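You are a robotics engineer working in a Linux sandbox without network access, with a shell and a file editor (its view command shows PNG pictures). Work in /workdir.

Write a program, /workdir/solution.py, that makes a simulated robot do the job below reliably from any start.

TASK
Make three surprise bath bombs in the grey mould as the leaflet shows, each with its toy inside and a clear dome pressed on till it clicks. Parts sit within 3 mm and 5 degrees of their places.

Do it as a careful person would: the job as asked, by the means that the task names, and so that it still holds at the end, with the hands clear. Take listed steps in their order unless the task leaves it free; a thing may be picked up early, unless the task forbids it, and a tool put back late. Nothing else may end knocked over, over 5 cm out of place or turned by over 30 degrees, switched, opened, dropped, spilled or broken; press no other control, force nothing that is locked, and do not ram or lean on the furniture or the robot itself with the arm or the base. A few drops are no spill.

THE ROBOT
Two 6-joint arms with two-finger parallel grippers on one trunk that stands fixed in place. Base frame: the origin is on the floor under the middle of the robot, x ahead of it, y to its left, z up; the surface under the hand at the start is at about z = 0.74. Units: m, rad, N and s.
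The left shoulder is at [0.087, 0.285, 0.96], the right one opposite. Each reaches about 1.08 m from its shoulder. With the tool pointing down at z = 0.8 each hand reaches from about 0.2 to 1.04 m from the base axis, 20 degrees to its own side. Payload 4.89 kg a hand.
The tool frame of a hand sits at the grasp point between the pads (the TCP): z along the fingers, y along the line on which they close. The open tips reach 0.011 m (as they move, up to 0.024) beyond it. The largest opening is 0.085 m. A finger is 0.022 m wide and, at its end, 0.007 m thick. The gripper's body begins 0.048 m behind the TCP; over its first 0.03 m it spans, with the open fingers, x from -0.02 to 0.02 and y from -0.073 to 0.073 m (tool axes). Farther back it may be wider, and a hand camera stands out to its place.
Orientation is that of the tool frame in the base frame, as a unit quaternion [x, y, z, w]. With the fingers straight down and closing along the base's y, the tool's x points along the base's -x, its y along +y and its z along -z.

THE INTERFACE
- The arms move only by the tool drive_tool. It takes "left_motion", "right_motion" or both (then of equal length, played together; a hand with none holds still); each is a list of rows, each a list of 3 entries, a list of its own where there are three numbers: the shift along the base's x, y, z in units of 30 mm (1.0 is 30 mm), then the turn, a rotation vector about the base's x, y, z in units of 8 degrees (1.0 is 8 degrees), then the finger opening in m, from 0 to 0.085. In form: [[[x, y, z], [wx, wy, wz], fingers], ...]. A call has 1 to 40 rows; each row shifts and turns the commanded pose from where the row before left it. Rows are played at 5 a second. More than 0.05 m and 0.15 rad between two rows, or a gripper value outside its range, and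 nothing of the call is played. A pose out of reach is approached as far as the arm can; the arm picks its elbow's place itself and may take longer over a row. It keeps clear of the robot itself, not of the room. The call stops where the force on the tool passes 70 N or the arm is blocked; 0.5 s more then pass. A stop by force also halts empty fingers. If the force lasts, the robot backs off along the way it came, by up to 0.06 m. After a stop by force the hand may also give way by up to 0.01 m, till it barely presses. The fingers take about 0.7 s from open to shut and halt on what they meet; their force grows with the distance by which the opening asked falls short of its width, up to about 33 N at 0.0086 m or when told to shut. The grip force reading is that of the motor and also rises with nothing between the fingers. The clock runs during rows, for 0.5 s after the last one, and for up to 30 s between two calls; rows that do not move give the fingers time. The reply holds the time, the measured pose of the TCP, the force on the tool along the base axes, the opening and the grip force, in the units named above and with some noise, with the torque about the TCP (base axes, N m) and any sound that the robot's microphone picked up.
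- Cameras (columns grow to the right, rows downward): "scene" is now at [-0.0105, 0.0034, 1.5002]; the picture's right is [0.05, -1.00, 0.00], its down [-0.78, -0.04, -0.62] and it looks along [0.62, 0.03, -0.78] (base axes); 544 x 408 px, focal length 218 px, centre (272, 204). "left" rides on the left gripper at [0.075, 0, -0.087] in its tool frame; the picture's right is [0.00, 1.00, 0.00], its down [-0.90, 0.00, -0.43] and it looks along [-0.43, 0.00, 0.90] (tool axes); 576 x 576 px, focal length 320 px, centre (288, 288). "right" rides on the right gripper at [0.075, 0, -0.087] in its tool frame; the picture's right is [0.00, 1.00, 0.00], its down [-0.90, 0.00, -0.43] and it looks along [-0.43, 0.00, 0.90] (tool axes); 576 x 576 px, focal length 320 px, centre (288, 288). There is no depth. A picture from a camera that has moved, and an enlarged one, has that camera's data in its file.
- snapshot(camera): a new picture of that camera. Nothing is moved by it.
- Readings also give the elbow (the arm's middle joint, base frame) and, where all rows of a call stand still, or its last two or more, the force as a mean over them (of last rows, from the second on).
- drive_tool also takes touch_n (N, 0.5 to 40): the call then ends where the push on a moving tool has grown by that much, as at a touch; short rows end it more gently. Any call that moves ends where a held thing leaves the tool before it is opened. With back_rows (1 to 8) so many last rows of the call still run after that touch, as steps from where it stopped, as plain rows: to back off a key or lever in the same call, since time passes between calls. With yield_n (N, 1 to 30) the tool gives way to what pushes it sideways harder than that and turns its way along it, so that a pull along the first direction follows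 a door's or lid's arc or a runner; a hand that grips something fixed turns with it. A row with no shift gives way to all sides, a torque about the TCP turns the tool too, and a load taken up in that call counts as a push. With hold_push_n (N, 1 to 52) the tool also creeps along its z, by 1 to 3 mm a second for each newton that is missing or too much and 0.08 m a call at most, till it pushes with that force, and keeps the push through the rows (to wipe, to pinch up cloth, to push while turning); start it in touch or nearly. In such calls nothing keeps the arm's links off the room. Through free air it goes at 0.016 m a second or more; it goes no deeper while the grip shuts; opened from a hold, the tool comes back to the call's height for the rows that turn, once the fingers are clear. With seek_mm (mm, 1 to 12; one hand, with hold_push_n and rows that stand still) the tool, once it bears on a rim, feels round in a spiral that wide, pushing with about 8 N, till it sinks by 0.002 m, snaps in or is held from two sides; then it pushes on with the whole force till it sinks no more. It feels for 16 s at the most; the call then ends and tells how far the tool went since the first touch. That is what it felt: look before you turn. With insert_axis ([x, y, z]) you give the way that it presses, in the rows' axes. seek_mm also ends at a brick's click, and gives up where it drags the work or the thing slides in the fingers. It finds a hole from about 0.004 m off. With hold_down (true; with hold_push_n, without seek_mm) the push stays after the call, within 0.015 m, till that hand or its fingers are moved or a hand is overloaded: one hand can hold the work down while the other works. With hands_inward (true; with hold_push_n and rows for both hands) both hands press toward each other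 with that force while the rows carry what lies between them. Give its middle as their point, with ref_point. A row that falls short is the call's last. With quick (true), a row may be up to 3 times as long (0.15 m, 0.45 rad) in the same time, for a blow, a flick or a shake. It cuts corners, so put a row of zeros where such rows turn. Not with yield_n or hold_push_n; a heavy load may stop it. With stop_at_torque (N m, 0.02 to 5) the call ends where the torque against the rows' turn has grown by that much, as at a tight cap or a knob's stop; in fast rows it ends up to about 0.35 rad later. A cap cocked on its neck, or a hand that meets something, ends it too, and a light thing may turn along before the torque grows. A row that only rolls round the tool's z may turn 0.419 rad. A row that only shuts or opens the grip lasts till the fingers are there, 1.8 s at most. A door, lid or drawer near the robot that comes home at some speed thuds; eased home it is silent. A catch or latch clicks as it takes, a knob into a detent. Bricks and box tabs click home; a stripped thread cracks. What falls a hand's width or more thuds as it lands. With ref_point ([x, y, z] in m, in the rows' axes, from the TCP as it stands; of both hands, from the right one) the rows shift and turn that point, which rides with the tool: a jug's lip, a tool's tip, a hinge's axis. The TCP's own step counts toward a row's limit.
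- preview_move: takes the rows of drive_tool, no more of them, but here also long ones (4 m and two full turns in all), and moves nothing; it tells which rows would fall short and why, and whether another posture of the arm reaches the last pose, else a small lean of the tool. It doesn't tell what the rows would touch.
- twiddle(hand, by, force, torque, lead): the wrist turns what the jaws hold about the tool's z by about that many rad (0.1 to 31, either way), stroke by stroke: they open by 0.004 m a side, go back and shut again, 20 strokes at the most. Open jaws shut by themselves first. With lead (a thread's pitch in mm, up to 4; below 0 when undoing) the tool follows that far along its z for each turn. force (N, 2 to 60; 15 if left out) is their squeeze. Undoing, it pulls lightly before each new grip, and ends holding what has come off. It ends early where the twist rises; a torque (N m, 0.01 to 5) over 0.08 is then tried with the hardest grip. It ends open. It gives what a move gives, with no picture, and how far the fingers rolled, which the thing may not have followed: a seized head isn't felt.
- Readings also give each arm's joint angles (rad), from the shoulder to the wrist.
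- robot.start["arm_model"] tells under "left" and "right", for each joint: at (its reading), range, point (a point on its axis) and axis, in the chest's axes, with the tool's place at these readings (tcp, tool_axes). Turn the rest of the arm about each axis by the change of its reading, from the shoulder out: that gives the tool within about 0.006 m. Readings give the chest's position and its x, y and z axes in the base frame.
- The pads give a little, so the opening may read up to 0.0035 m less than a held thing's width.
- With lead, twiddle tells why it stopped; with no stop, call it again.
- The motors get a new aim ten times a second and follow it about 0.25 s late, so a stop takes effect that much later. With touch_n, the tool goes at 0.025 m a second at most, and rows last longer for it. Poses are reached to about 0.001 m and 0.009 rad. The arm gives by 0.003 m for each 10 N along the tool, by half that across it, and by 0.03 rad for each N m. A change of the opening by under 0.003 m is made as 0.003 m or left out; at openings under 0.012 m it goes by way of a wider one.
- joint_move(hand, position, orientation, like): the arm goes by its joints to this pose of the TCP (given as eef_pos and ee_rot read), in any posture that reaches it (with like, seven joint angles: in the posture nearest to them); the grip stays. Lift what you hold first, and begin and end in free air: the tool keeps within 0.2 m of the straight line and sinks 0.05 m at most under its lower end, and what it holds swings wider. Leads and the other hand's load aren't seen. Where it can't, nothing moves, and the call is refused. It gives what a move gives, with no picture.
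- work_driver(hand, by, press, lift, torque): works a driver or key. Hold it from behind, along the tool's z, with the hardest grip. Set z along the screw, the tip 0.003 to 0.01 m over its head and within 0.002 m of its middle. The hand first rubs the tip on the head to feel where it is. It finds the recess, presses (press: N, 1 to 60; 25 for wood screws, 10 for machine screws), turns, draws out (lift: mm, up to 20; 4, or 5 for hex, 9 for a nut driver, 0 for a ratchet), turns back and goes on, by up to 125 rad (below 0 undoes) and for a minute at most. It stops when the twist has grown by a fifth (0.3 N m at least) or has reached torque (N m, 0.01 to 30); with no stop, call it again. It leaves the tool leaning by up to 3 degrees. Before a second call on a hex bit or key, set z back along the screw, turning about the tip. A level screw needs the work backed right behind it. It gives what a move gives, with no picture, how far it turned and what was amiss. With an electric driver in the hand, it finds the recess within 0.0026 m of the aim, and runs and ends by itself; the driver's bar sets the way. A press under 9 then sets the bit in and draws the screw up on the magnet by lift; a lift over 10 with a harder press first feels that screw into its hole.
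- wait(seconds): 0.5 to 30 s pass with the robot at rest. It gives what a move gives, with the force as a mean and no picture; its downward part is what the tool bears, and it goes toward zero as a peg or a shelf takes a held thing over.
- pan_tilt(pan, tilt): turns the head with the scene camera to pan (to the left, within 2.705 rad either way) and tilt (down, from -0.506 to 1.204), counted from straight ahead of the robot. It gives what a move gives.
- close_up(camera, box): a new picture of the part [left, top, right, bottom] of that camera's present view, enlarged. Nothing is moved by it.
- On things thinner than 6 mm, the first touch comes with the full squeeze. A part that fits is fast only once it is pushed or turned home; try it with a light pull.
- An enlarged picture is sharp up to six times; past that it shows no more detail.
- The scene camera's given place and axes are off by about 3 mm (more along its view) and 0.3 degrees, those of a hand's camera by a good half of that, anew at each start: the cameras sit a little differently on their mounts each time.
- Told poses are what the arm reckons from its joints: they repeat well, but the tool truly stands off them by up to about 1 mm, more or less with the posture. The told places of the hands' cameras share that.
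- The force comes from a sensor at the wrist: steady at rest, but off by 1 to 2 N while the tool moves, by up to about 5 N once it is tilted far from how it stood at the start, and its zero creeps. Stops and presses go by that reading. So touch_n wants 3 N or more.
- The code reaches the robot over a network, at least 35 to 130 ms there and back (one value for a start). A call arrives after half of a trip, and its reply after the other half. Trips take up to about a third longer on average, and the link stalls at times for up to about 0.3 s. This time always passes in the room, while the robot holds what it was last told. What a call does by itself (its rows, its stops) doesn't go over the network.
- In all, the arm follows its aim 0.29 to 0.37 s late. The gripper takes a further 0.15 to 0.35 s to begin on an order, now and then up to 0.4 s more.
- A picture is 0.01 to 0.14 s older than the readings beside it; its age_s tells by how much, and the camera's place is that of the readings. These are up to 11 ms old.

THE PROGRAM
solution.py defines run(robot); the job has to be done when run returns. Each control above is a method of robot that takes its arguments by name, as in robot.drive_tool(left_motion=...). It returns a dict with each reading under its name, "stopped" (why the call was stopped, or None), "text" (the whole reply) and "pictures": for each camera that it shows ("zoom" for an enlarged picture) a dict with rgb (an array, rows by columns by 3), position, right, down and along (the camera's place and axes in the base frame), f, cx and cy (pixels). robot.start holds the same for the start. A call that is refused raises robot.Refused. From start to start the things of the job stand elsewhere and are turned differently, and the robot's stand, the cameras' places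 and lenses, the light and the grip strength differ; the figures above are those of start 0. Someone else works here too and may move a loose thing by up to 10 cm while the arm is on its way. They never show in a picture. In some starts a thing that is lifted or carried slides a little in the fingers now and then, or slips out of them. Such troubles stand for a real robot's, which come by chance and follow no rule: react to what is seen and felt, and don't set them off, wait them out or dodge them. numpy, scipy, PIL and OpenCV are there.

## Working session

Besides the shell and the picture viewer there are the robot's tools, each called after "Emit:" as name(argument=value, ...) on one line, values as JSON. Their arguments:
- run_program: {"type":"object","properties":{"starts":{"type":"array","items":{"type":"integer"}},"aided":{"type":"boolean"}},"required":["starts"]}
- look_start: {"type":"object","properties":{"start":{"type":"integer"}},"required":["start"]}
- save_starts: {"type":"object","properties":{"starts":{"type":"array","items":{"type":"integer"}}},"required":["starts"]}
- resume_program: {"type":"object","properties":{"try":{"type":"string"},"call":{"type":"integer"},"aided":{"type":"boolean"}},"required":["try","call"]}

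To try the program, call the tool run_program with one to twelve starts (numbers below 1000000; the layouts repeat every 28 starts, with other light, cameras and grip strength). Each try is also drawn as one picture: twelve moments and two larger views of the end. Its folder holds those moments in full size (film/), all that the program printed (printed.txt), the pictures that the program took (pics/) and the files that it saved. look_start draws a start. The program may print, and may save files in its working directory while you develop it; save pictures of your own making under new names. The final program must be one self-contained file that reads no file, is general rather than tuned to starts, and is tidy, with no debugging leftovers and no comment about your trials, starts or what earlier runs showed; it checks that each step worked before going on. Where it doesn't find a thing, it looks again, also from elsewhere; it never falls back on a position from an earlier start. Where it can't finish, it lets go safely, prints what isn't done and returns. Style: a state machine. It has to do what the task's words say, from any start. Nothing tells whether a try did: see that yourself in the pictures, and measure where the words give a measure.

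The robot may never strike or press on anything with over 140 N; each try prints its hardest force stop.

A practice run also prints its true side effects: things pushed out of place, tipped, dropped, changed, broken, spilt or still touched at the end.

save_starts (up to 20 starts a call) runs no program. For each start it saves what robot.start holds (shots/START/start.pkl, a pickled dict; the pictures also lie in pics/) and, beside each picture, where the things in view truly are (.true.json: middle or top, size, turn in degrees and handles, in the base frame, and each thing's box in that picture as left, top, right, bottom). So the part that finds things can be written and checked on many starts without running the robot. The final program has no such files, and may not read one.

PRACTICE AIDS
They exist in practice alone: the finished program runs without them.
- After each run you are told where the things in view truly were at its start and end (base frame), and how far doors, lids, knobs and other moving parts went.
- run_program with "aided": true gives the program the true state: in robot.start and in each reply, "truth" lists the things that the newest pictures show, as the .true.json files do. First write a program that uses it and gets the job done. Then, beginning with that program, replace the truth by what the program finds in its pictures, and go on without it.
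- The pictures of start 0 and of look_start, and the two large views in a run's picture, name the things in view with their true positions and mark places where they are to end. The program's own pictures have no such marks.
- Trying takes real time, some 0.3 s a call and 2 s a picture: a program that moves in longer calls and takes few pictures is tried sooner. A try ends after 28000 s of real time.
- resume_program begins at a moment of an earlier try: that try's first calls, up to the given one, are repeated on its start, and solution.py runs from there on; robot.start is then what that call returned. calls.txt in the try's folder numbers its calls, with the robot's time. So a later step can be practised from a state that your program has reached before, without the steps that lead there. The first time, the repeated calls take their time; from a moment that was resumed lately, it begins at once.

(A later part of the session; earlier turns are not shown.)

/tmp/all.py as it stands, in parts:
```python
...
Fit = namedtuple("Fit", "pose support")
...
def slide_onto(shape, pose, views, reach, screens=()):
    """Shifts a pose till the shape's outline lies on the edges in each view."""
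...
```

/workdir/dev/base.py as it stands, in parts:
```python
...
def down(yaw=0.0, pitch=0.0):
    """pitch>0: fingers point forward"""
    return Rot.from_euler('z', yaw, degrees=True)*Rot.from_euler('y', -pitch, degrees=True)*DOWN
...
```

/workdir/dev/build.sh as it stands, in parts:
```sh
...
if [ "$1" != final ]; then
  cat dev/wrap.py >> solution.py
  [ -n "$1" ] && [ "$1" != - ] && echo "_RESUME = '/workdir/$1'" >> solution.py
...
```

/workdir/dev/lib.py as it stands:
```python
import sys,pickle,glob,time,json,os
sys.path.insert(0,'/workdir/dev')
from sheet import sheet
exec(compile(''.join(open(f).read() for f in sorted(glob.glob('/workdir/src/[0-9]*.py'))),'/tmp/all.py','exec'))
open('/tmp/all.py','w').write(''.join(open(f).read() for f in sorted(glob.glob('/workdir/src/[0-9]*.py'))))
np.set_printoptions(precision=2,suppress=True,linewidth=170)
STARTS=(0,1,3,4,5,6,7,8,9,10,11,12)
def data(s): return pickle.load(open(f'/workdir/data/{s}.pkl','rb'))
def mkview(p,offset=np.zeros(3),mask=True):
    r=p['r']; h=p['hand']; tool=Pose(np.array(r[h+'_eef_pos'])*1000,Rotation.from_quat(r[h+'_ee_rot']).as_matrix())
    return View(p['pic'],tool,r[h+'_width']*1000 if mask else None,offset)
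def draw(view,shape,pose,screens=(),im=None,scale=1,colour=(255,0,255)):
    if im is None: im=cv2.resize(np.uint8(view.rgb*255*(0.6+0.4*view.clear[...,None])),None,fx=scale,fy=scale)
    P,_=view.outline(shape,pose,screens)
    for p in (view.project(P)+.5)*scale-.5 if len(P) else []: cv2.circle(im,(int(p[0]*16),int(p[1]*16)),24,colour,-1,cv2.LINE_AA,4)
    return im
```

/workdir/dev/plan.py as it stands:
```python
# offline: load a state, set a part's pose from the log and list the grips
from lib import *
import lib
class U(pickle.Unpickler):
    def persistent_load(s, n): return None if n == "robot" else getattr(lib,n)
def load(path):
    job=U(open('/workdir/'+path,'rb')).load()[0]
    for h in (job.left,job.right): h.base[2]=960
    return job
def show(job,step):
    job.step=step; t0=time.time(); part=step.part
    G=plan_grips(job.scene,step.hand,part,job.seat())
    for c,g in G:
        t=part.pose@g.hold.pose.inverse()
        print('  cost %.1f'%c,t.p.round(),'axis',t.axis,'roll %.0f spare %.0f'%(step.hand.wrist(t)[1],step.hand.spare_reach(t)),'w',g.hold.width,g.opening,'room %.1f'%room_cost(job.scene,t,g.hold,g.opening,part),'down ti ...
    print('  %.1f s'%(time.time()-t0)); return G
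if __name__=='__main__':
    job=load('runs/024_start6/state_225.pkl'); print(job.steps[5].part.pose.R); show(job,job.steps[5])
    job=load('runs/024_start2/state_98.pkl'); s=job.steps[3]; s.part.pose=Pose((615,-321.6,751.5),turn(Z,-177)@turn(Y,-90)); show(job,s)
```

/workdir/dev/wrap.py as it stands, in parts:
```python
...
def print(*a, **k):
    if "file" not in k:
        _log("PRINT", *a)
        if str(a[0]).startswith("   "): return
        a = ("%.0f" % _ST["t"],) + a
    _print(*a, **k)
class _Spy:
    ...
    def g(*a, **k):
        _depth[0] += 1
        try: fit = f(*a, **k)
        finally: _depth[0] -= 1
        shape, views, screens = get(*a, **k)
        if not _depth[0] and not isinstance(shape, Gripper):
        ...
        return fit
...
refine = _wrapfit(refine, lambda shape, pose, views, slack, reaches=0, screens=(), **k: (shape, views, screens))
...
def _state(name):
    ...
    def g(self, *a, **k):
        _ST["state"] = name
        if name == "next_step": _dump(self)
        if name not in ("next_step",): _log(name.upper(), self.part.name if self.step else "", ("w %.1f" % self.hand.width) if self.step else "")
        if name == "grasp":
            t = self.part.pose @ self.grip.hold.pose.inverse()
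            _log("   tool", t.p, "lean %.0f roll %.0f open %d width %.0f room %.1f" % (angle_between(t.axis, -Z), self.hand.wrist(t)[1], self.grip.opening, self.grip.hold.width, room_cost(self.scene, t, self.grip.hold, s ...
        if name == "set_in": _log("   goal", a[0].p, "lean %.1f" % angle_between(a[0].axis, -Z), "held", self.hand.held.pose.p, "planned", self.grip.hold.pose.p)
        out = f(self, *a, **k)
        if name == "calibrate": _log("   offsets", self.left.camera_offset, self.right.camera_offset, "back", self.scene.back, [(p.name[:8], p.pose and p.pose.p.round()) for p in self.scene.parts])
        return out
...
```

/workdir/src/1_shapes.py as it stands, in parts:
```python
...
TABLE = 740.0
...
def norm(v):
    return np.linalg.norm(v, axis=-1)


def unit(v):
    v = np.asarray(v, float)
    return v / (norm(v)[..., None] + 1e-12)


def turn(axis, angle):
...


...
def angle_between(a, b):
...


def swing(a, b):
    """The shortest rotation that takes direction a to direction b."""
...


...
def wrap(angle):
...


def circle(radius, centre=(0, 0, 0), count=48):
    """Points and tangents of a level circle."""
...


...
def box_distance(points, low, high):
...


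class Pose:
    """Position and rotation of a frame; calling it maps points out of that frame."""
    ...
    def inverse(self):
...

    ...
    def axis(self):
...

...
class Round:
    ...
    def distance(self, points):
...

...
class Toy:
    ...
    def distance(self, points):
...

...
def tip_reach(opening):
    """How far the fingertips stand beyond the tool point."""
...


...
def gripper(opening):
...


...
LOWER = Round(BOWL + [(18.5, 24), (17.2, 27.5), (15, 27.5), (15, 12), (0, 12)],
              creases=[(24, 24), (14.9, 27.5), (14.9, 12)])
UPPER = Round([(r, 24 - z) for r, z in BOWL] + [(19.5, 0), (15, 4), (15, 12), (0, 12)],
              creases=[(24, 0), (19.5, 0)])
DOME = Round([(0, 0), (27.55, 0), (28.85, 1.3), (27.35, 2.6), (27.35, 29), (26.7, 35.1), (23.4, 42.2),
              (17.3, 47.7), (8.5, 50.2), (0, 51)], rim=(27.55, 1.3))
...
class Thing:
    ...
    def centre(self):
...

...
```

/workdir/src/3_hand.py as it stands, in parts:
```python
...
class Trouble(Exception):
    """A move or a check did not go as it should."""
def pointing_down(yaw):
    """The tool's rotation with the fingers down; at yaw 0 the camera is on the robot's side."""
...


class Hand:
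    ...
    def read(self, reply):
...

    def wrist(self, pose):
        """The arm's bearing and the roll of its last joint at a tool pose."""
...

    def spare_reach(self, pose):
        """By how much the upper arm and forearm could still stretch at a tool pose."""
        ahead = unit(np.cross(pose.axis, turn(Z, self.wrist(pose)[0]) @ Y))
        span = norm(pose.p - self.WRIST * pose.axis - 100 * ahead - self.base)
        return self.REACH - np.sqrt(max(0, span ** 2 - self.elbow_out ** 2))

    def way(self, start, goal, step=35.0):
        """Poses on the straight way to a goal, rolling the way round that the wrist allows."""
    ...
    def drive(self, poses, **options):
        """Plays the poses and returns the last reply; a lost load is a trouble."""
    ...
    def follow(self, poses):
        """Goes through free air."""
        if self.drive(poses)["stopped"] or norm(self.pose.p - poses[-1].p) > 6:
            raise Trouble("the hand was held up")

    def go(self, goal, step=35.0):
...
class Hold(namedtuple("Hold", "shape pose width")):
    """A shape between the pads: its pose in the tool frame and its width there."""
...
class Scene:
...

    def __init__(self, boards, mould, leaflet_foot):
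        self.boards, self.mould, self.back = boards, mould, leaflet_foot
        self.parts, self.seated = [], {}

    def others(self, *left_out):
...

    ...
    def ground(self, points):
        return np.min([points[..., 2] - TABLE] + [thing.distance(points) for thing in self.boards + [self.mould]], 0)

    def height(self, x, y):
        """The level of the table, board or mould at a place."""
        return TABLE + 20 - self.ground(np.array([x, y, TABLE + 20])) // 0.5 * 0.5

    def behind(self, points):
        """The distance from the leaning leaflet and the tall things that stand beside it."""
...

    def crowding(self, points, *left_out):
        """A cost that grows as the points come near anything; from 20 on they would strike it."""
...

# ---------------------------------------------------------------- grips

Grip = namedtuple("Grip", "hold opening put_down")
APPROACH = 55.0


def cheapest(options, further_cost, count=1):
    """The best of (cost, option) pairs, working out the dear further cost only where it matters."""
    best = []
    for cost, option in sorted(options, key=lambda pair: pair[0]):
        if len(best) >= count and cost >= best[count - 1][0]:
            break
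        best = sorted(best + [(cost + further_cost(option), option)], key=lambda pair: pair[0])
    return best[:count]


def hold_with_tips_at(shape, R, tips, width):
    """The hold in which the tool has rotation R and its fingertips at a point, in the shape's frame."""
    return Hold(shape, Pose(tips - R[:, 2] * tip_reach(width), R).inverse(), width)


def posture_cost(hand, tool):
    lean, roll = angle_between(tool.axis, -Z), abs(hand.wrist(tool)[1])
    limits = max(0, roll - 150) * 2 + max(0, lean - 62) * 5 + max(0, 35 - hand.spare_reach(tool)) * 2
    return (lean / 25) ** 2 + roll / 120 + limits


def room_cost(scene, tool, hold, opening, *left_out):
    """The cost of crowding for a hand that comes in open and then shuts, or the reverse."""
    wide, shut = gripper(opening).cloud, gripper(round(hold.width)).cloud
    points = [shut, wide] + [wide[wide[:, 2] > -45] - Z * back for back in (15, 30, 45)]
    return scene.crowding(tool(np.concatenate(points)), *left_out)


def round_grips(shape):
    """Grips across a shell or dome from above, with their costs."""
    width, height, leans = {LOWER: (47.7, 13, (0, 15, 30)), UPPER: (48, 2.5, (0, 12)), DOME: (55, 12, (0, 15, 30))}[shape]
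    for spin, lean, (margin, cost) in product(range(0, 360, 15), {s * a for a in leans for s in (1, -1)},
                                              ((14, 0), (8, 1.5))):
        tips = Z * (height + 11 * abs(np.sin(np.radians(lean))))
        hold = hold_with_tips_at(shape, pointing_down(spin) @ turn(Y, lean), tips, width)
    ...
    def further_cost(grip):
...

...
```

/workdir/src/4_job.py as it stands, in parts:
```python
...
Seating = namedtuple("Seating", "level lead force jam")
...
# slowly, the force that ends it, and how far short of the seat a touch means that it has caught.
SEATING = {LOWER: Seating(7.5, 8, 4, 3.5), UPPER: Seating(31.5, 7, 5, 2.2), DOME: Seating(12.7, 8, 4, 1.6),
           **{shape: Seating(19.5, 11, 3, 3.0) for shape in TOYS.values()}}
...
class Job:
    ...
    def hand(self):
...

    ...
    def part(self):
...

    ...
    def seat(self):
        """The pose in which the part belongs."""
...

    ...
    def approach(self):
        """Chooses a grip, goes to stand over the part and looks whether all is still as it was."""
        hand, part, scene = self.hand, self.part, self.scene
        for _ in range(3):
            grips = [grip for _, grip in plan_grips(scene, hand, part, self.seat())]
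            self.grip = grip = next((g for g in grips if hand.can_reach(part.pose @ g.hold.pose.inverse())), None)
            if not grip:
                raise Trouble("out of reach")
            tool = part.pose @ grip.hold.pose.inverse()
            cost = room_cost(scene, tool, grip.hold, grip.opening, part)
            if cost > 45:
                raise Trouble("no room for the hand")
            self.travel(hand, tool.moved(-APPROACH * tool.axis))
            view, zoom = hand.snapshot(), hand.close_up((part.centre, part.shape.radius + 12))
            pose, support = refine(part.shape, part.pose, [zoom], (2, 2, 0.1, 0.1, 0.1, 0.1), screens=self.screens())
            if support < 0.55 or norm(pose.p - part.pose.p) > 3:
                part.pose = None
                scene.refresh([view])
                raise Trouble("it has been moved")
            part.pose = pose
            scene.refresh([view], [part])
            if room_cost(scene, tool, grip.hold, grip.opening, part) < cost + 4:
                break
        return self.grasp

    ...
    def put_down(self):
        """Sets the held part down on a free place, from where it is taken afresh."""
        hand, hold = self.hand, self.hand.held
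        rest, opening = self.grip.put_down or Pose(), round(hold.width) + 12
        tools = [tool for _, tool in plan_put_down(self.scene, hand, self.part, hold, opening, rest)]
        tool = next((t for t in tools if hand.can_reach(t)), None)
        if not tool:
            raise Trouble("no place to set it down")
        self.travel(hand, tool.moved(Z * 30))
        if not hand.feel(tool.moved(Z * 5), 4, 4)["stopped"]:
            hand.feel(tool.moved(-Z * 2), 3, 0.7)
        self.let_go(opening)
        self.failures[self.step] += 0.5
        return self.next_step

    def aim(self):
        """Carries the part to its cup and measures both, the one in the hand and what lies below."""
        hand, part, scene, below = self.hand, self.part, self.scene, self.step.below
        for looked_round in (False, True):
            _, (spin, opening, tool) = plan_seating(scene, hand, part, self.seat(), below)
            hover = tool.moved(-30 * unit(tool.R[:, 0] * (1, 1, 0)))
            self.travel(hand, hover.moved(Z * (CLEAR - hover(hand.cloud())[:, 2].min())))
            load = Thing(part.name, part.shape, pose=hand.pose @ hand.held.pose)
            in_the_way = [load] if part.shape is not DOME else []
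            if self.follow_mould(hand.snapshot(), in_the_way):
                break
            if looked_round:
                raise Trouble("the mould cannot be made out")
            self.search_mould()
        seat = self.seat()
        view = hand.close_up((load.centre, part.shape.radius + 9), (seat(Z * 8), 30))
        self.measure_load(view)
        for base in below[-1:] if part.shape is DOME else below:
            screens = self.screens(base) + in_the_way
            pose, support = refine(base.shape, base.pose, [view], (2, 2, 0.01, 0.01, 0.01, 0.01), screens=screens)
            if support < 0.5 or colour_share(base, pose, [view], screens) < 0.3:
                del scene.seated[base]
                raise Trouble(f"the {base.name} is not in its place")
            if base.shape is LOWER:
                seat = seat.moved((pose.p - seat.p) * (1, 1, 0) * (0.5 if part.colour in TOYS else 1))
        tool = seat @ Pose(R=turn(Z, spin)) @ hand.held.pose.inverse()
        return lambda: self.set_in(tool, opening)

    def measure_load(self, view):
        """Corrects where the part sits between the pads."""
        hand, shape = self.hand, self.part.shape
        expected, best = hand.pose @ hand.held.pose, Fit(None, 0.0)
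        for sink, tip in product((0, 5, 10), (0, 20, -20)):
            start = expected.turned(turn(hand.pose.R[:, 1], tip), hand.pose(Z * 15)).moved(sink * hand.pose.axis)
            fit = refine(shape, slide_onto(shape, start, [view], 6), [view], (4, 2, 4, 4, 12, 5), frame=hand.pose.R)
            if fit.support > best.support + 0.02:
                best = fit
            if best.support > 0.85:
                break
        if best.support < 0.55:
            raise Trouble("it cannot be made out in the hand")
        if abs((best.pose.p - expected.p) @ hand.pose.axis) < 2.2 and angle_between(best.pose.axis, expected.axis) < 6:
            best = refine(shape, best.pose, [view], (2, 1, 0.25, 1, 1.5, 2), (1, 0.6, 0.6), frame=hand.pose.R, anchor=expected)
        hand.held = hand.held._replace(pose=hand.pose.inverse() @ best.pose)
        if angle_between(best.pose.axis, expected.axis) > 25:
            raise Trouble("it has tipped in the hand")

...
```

View /tmp/a.png

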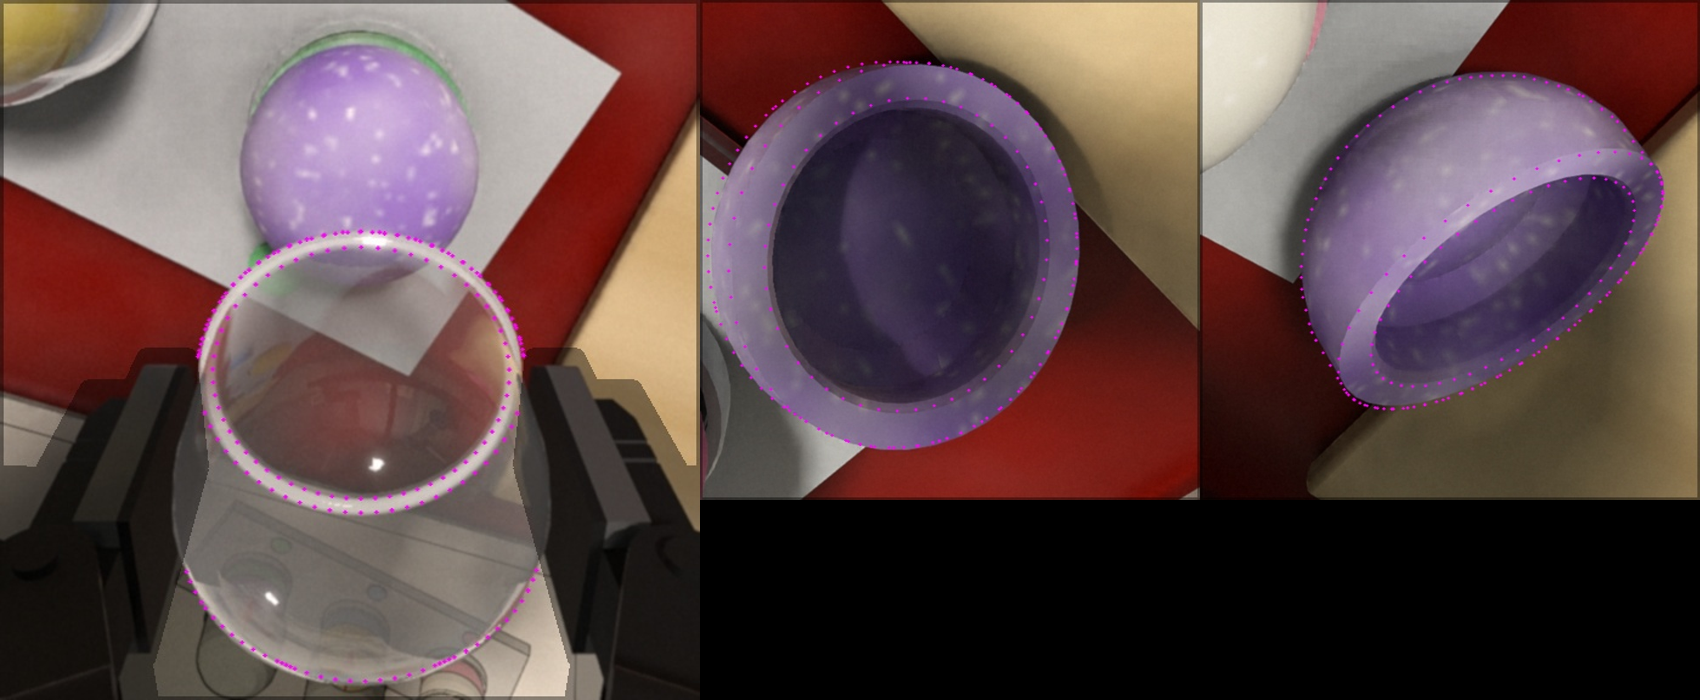

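```bash
cd /workdir; cat > /tmp/e.py <<'EOF'
import sys; sys.path.insert(0,'dev'); from sub import sub
s=open('src/3_hand.py').read()
i=s.index("# ---------------------------------------------------------------- grips")
s=s[:i]+'''# ---------------------------------------------------------------- grips

Grip = namedtuple("Grip", "hold opening put_down")
APPROACH = 55.0

# For each round shape: its width between the pads, the heights of its straight wall, the height of
# the fingertips and the leans for setting it in, and the tilt from which it still falls upright.
Walls = namedtuple("Walls", "width band tips leans rights")
WALLS = {LOWER: Walls(47.7, (15, 24), 13, (0, 15, 30), 70), UPPER: Walls(48, (0, 9), 2.5, (0, 12), 50),
         DOME: Walls(55, (10, 28), 12, (0, 15, 30), 30)}


def cheapest(options, further_cost, count=1):
    """The best of (cost, option) pairs, working out the dear further cost only where it matters."""
    best = []
    for cost, option in sorted(options, key=lambda pair: pair[0]):
        if len(best) >= count and cost >= best[count - 1][0]:
            break
        best = sorted(best + [(cost + further_cost(option), option)], key=lambda pair: pair[0])
    return best[:count]


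def hold_with_tips_at(shape, R, tips, width):
    """The hold in which the tool has rotation R and its fingertips at a point, in the shape's frame."""
    return Hold(shape, Pose(tips - R[:, 2] * tip_reach(width), R).inverse(), width)


def lean_cost(tool):
    return (angle_between(tool.axis, -Z) / 25) ** 2


def posture_cost(hand, tool):
    roll = abs(hand.wrist(tool)[1])
    return lean_cost(tool) + roll / 120 + max(0, roll - 150) * 2 + max(0, 35 - hand.spare_reach(tool)) * 2


def room_cost(scene, hand, tool, hold, opening, *left_out):
    """The cost of crowding for a hand that comes in open and then shuts, or the reverse."""
    wide, shut = gripper(opening).cloud, gripper(round(hold.width)).cloud
    points = [shut, wide] + [wide[wide[:, 2] > -45] - Z * back for back in (15, 30, 45)]
    joints = hand.wrist_joints(tool)
    gap = min(scene.ground(joints).min() - 40, scene.behind(joints).min()) - 65
    return scene.crowding(tool(np.concatenate(points)), *left_out) + max(0, -gap)


def closings(shape):
    """For each way of closing on a shape: the tool's yaw in its frame, its width, and a cost for being less sure."""
    if shape in WALLS:
        return [(spin, WALLS[shape].width, 0) for spin in range(0, 360, 15)]
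    return [(spin + half_turn, width, cost) for half_turn in (0, 180)
            for spin, width, cost in ((0, 16.2, 0), (36.4, 18.8, 8), (90, 23.0, 1.5), (143.6, 18.8, 8))]


def head_holds(shape):
    """Holds across a toy's head, which stands out of the shell that it sits in."""
    return [hold_with_tips_at(shape, pointing_down(spin), Z * 16.5, 14.0) for spin in (0, 180)]


def seating_grips(shape):
    """Grips from above with which a part can go straight into its seat, with their costs."""
    height, leans = (WALLS[shape].tips, WALLS[shape].leans) if shape in WALLS else (8, (0,))
    for (spin, width, risk), lean, (margin, cost) in product(
            closings(shape), {side * lean for lean in leans for side in (1, -1)}, ((14, 0), (8, 1.5))):
        tips = Z * (height + 11 * abs(np.sin(np.radians(lean))))
        hold = hold_with_tips_at(shape, pointing_down(spin) @ turn(Y, lean), tips, width)
        yield risk + cost + abs(lean) / 3, Grip(hold, round(width) + margin, None)
    if shape not in WALLS:
        yield from ((12, Grip(hold, 26, None)) for hold in head_holds(shape))


def rests(part, along):
    """Which way of the part may be up when it is set down, and at what cost.

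    It is let go upright or about to fall upright, else on its side, else as it lies now.
    """
    rights = WALLS[part.shape].rights if part.shape in WALLS else 0
    tilts = [(share * rights, 4 * share ** 2) for share in ((0, 0.5, -0.5, 1, -1) if rights else (0,))]
    if part.pose.tilt > 100 and rights < 45:
        tilts += [(90, 14), (-90, 14)]
    ups = [(turn(np.cross(Z, along), tilt) @ Z, cost) for tilt, cost in tilts]
    return ups + [(part.pose.R[2], 30)] * (part.pose.tilt > 45)


def turning_grips(scene, part):
    """Slanted grips for setting a part down again, better placed than it is now, with their costs."""
    shape = part.shape
    band = WALLS[shape].band if shape in WALLS else (0, shape.SHOULDER)
    wall = np.array(list(product(np.linspace(-7, 7, 8), np.linspace(*band, 8))))
    shifts = np.array(list(product(range(-8, 9, 2), (0,), range(-6, 11))))
    for (spin, width, risk), slant in product(closings(shape), range(-165, 181, 15)):
        R, along = pointing_down(spin) @ turn(Y, slant), turn(Z, spin) @ X
        if angle_between(part.pose.R @ R[:, 2], -Z) > 62 or abs(part.pose.R[2] @ R[:, 1]) > 0.6:
            continue
        tips = Z * np.mean(band) + shifts @ R.T
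        corners = tips[:, None] + np.array(list(product((-11, 11), (-width / 2 - 10, width / 2 + 10), (0,)))) @ R.T
        on_pad = (wall @ [along, Z] - tips[:, None]) @ R
        share = np.mean((np.abs(on_pad[..., 0]) < 10) & (on_pad[..., 2] < -0.5), 1) - norm(shifts) / 500
        share *= scene.ground(part.pose(corners)).min(1) > 2
        for up, cost in rests(part, along):
            floor, level = (shape.cloud @ up).min(), swing(up, Z)
            shares = share * ((corners @ up).min(1) > floor + 2)
            if shares.max() > 0.2 and angle_between(R[:, 2], -up) < (81 if shape in WALLS else 62):
                hold = hold_with_tips_at(shape, R, tips[shares.argmax()], width)
                rest = Pose(-(level @ shape.centre) * (1, 1, 0) - floor * Z, level)
                tool, points = rest @ hold.pose.inverse(), gripper(round(width)).cloud
                needs_edge = tool(points[points[:, 2] < -50])[:, 2].min() < 10
                cost += 16 - 8 * shares.max() + risk + lean_cost(tool) + 6 * needs_edge
                if shape in WALLS or not needs_edge:
                    yield cost, Grip(hold, round(width) + 12, rest)


def plan_grips(scene, hand, part, seat):
    """The best ways of taking hold of a part that belongs in the seat, as (cost, grip)."""
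    def ranked(grips):
        options = [(cost + posture_cost(hand, part.pose @ grip.hold.pose.inverse()), grip) for cost, grip in grips]
        return cheapest(options, lambda grip: room_cost(
            scene, hand, part.pose @ grip.hold.pose.inverse(), grip.hold, grip.opening, part), 6)

    grips = [(cost + (part.shape not in WALLS) * posture_cost(hand, seat @ grip.hold.pose.inverse()), grip)
             for cost, grip in seating_grips(part.shape)]
    best = ranked(grips)
    return best if best[0][0] < 8 else ranked(grips + list(turning_grips(scene, part)))


def free_spots(scene, part, near):
    """Level places with room round them where a part may be set down, with their costs."""
    ring = np.concatenate([circle(r, count=16)[0] for r in (15, 30)])
    for x, y in product(scene.back - np.arange(60, 221, 20), np.arange(-480, 481, 30)):
        spot = np.array([x, y, scene.height(x, y)])
        gaps = scene.ground(spot + ring + Z * 3)
        room = min([60] + [norm(spot[:2] - other.centre[:2]) - other.shape.radius for other in scene.others(part)])
        if np.ptp(gaps) < 1 and spot[2] < TABLE + 9 and room > part.shape.radius + 16:
            yield norm(spot - near) / 120 + (60 - room) / 15 + 3 * (x < scene.back - 200), spot


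def plan_put_down(scene, hand, part, hold, opening, rest):
    """The best tool poses for setting a held part down as in the pose rest, its top toward the robot if it lies."""
    options = []
    for (cost, spot), yaw in product(free_spots(scene, part, hand.pose.p), range(0, 360, 30)):
        lying = Pose(spot, turn(Z, yaw)) @ rest
        tool = lying @ hold.pose.inverse()
        options.append((cost + 6 * lying.axis[0] * (rest.tilt > 80) + posture_cost(hand, tool), tool))
    return cheapest(options, lambda tool: room_cost(scene, hand, tool, hold, opening, part), 8)


def plan_seating(scene, hand, part, seat, below):
    """The turn about its axis, the opening and the tool pose for letting the held part go in its seat."""
    hold, options = hand.held, []
    for spin, (margin, cost) in product(range(0, 360, 15) if part.shape in WALLS else (0,), ((12, 0), (7, 1.5))):
        tool = seat @ Pose(R=turn(Z, spin)) @ hold.pose.inverse()
        options.append((cost + posture_cost(hand, tool), (spin, round(hold.width) + margin, tool)))
    return cheapest(options, lambda o: room_cost(scene, hand, o[2], hold, o[1], part, *below))[0][1]
'''
open('src/3_hand.py','w').write(s)
sub('3_hand.py',('''    def spare_reach(self, pose):
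        """By how much the upper arm and forearm could still stretch at a tool pose."""
        ahead = unit(np.cross(pose.axis, turn(Z, self.wrist(pose)[0]) @ Y))
        span = norm(pose.p - self.WRIST * pose.axis - 100 * ahead - self.base)
''','''    def wrist_joints(self, pose):
        """Where the wrist's last two bends lie at a tool pose."""
        ahead = unit(np.cross(pose.axis, turn(Z, self.wrist(pose)[0]) @ Y))
        return pose.p - self.WRIST * pose.axis - np.outer((0, 100), ahead)

    def spare_reach(self, pose):
        """By how much the upper arm and forearm could still stretch at a tool pose."""
        span = norm(self.wrist_joints(pose)[1] - self.base)
'''),
('''        return np.min([points[..., 2] - TABLE] + [thing.distance(points) for thing in self.boards + [self.mould]], 0)
''','''        """The distance from the table, the boards and the mould."""
        table = box_distance(points, (self.back - self.DEPTH, -2000, 0), (2000, 2000, TABLE))
        return np.min([table] + [thing.distance(points) for thing in self.boards + [self.mould]], 0)
'''),
('''    def __init__(self, boards, mould, leaflet_foot):
''','''    DEPTH = 275     # from the leaflet's foot to the table's front edge

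    def __init__(self, boards, mould, leaflet_foot):
'''),
('''        return TABLE + 20 - self.ground(np.array([x, y, TABLE + 20])) // 0.5 * 0.5
''','''        return max(TABLE, TABLE + 20 - self.ground(np.array([x, y, TABLE + 20])) // 0.5 * 0.5)
'''),
('''        if self.drive(poses)["stopped"] or norm(self.pose.p - poses[-1].p) > 6:
            raise Trouble("the hand was held up")
''','''        stopped = self.drive(poses)["stopped"]
        if not stopped and norm(self.pose.p - poses[-1].p) > 3:
            stopped = self.drive(self.way(self.pose, poses[-1]))["stopped"]
        if stopped or norm(self.pose.p - poses[-1].p) > 6:
            raise Trouble("the hand was held up")
'''))
sub('1_shapes.py',("[(19.5, 0), (15, 4), (15, 12), (0, 12)],\n              creases=[(24, 0), (19.5, 0)])","[(18.6, 0), (17, 4), (15, 4), (15, 12), (0, 12)],\n              creases=[(24, 0), (18.6, 0)])"))
sub('4_job.py',
("cost = room_cost(scene, tool,","cost = room_cost(scene, hand, tool,"),
("if room_cost(scene, tool,","if room_cost(scene, hand, tool,"),
("_, (spin, opening, tool) = plan_seating","spin, opening, tool = plan_seating"),
("DOME: Seating(12.7, 8, 4, 1.6)","DOME: Seating(12.7, 8, 8, 1.6)"),
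('''        expected, best = hand.pose @ hand.held.pose, Fit(None, 0.0)
''','''        expected, best = hand.pose @ hand.held.pose, Fit(None, 0.0)
        fine = (1.8, 1.8) if shape is DOME else (1, 0.6, 0.6)      # a dome gives in the grip
'''),
("fit = refine(shape, slide_onto(shape, start, [view], 6), [view], (4, 2, 4, 4, 12, 5), frame=hand.pose.R)",
 "start = slide_onto(shape, start, [view], 6)\n            fit = refine(shape, start, [view], (4, 2, 4, 4, 12, 5), (2.5, 1.8, *fine), frame=hand.pose.R)"),
("(2, 1, 0.25, 1, 1.5, 2), (1, 0.6, 0.6), frame","(2, 1, 0.25, 1, 1.5, 2), fine, frame"),
('''        tools = [tool for _, tool in plan_put_down(self.scene, hand, self.part, hold, opening, rest)]
''','''        tools = [tool for cost, tool in plan_put_down(self.scene, hand, self.part, hold, opening, rest) if cost < 45]
'''),
)
sub('dev/wrap.py',("room_cost(self.scene, t,","room_cost(self.scene, self.hand, t,"))
sub('dev/plan.py',("room_cost(job.scene,t,","room_cost(job.scene,step.hand,t,"))
s=open('dev/plan.py').read(); s=s[:s.index("if __name__")]+'''def down(job,g):
    s=job.step; t0=time.time(); s.hand.pose=s.part.pose@g.hold.pose.inverse()
    for c,t in plan_put_down(job.scene,s.hand,s.part,g.hold,g.opening,g.put_down)[:3]: print('     down %.1f'%c,t.p.round(),t.axis,'roll %.0f'%s.hand.wrist(t)[1],'room %.1f'%room_cost(job.scene,s.hand,t,g.hold,g.opening,s.part))
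    print('     %.1f s'%(time.time()-t0), 'back',job.scene.back)
if __name__=='__main__':
    job=load('runs/024_start6/state_225.pkl'); G=show(job,job.steps[5]); down(job,G[0][1])
    job=load('runs/028_start37/state_290.pkl'); G=show(job,job.steps[7]); down(job,G[0][1])
    job=load('runs/028_start40/state_345.pkl'); G=show(job,job.steps[8]); down(job,G[0][1])
    for k,z,t in ((8,771.5,180),(9,775,90),(9,798.5,180)):
        s=job.steps[k]; s.part.pose=Pose((660,s.hand.side*250-100,z),turn(X,t)); G=show(job,s); down(job,G[0][1])
'''
open('dev/plan.py','w').write(s.replace("for c,g in G:","for c,g in G[:3]:"))
EOF
python3 /tmp/e.py; cd dev; python3 plan.py
```

```text
  cost 63.4 [ 724. -290.  776.] axis [ 0.63  0.34 -0.7 ] roll 3 spare 395 w 18.8 31 room 4.3 down tilt 92
  cost 64.2 [ 728. -290.  777.] axis [ 0.41  0.36 -0.84] roll 9 spare 358 w 18.8 31 room 9.2 down tilt 92
  cost 110.6 [ 733. -289.  777.] axis [ 0.17  0.34 -0.92] roll 14 spare 298 w 18.8 31 room 58.4 down tilt 92
  0.3 s
     down 3.4 [ 658. -434.  773.] [-0.08 -0.71 -0.7 ] roll -129 room 0.0
     down 3.5 [ 558. -284.  780.] [-0.08 -0.71 -0.7 ] roll -150 room 0.0
     down 3.6 [ 658. -464.  773.] [-0.08 -0.71 -0.7 ] roll -125 room 0.0
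     1.1 s back 739.0
  cost 16.9 [717. 192. 774.] axis [ 0.47 -0.04 -0.88] roll 6 spare 337 w 48 60 room 0.6 down tilt 25
  cost 19.3 [717. 192. 774.] axis [ 0.47 -0.04 -0.88] roll 6 spare 337 w 48 60 room 0.6 down tilt 50
  cost 20.0 [717. 189. 772.] axis [ 0.45  0.14 -0.88] roll 21 spare 317 w 48 60 room 5.3 down tilt 25
  2.9 s
     down 1.2 [668. 210. 784.] [ 0.34  0.   -0.94] roll 8 room 0.0
     down 1.2 [668. 180. 784.] [ 0.34  0.   -0.94] roll 10 room 0.0
     down 1.3 [668. 240. 784.] [ 0.34  0.   -0.94] roll 5 room 0.0
     0.6 s back 733.0
  cost 27.3 [707.  33. 778.] axis [ 0.05  0.39 -0.92] roll -59 spare 132 w 48 60 room 0.0 down tilt 50
  cost 27.8 [704.  34. 777.] axis [ 0.27  0.37 -0.89] roll -70 spare 182 w 48 60 room 0.0 down tilt 50
  cost 27.9 [707.  33. 778.] axis [ 0.05  0.39 -0.92] roll 121 spare 132 w 48 60 room 0.0 down tilt 50
  1.4 s
     down 8.8 [611.  90. 773.] [ 0.94 -0.   -0.34] roll 11 room 0.0
     down 8.8 [593.   9. 765.] [ 0.81 -0.47 -0.34] roll -2 room 0.0
     down 8.9 [593. -21. 765.] [ 0.81 -0.47 -0.34] roll -1 room 0.0
     0.8 s back 788.0
  cost 32.1 [660. 139. 773.] axis [-0.    0.87 -0.5 ] roll -42 spare 133 w 48 60 room 0.0 down tilt 50
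  cost 32.2 [663. 160. 773.] axis [-0.22 -0.84 -0.5 ] roll 51 spare 258 w 48 60 room 0.0 down tilt 50
  cost 32.2 [657. 140. 773.] axis [ 0.22  0.84 -0.5 ] roll -60 spare 196 w 48 60 room 0.0 down tilt 50
  1.3 s
     down 8.3 [611. 150. 773.] [ 0.94 -0.   -0.34] roll 8 room 0.0
     down 8.3 [611. 120. 773.] [ 0.94 -0.   -0.34] roll 9 room 0.0
     down 8.4 [611. 180. 773.] [ 0.94 -0.   -0.34] roll 6 room 0.0
     0.9 s back 788.0
  cost 16.3 [ 660. -385.  785.] axis [-0.    0.87 -0.5 ] roll -43 spare 286 w 55 69 room 0.2 
  cost 16.4 [ 663. -385.  785.] axis [-0.13  0.87 -0.48] roll -51 spare 245 w 55 69 room 0.0 
  cost 16.5 [ 660. -384.  780.] axis [-0.    0.97 -0.26] roll -24 spare 248 w 55 69 room 2.3 
  1.4 sTraceback (most recent call last):
  File "/workdir/dev/plan.py", line 26, in <module>
    s=job.steps[k]; s.part.pose=Pose((660,s.hand.side*250-100,z),turn(X,t)); G=show(job,s); down(job,G[0][1])
                                                                                            ~~~~^^^^^^^^^^^^^
  File "/workdir/dev/plan.py", line 19, in down
    for c,t in plan_put_down(job.scene,s.hand,s.part,g.hold,g.opening,g.put_down)[:3]: print('     down %.1f'%c,t.p.round(),t.axis,'roll %.0f'%s.hand.wrist(t)[1],'room %.1f'%room_cost(job.scene,s.hand,t,g.hold,g.opening,s.part))
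               ~~~~~~~~~~~~~^^^^^^^^^^^^^^^^^^^^^^^^^^^^^^^^^^^^^^^^^^^^^^^^^^^^^
  File "/tmp/all.py", line 1103, in plan_put_down
    lying = Pose(spot, turn(Z, yaw)) @ rest
            ~~~~~~~~~~~~~~~~~~~~~~~~~^~~~~~
  File "/tmp/all.py", line 104, in __matmul__
    return Pose(self(other.p), self.R @ other.R)
                     ^^^^^^^
AttributeError: 'NoneType' object has no attribute 'p'
```

```bash
cd /workdir; ls; wc -l src/*; cat dev/build.sh; ls runs | tail -30
```

```text
data
dev
pics
runs
shots
solution.py
src
start0
  378 src/1_shapes.py
  348 src/2_vision.py
  389 src/3_hand.py
  440 src/4_job.py
 1555 total
#!/bin/bash
# build.sh [final | [state.pkl|-] [experiment.py]]
cd /workdir
cat src/[0-9]*.py > solution.py
if [ "$1" != final ]; then
  cat dev/wrap.py >> solution.py
  [ -n "$1" ] && [ "$1" != - ] && echo "_RESUME = '/workdir/$1'" >> solution.py
  [ -n "$2" ] && cat $2 >> solution.py
fi
python3 -c "import ast;ast.parse(open('solution.py').read())" && python3 -m pyflakes solution.py 2>/dev/null | head; wc -l solution.py
012_start7
013_start7
014_start7
015_start7
016_start7
017_start7
018_start7
019_start7
020_start7
021_start7
022_start7
023_start1
023_start11
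023_start5
023_start8
024_start0
024_start2
024_start3
024_start4
024_start6
025_start6
026_start0
027_start2
028_start32
028_start33
028_start35
028_start37
028_start38
028_start40
028_start41
```

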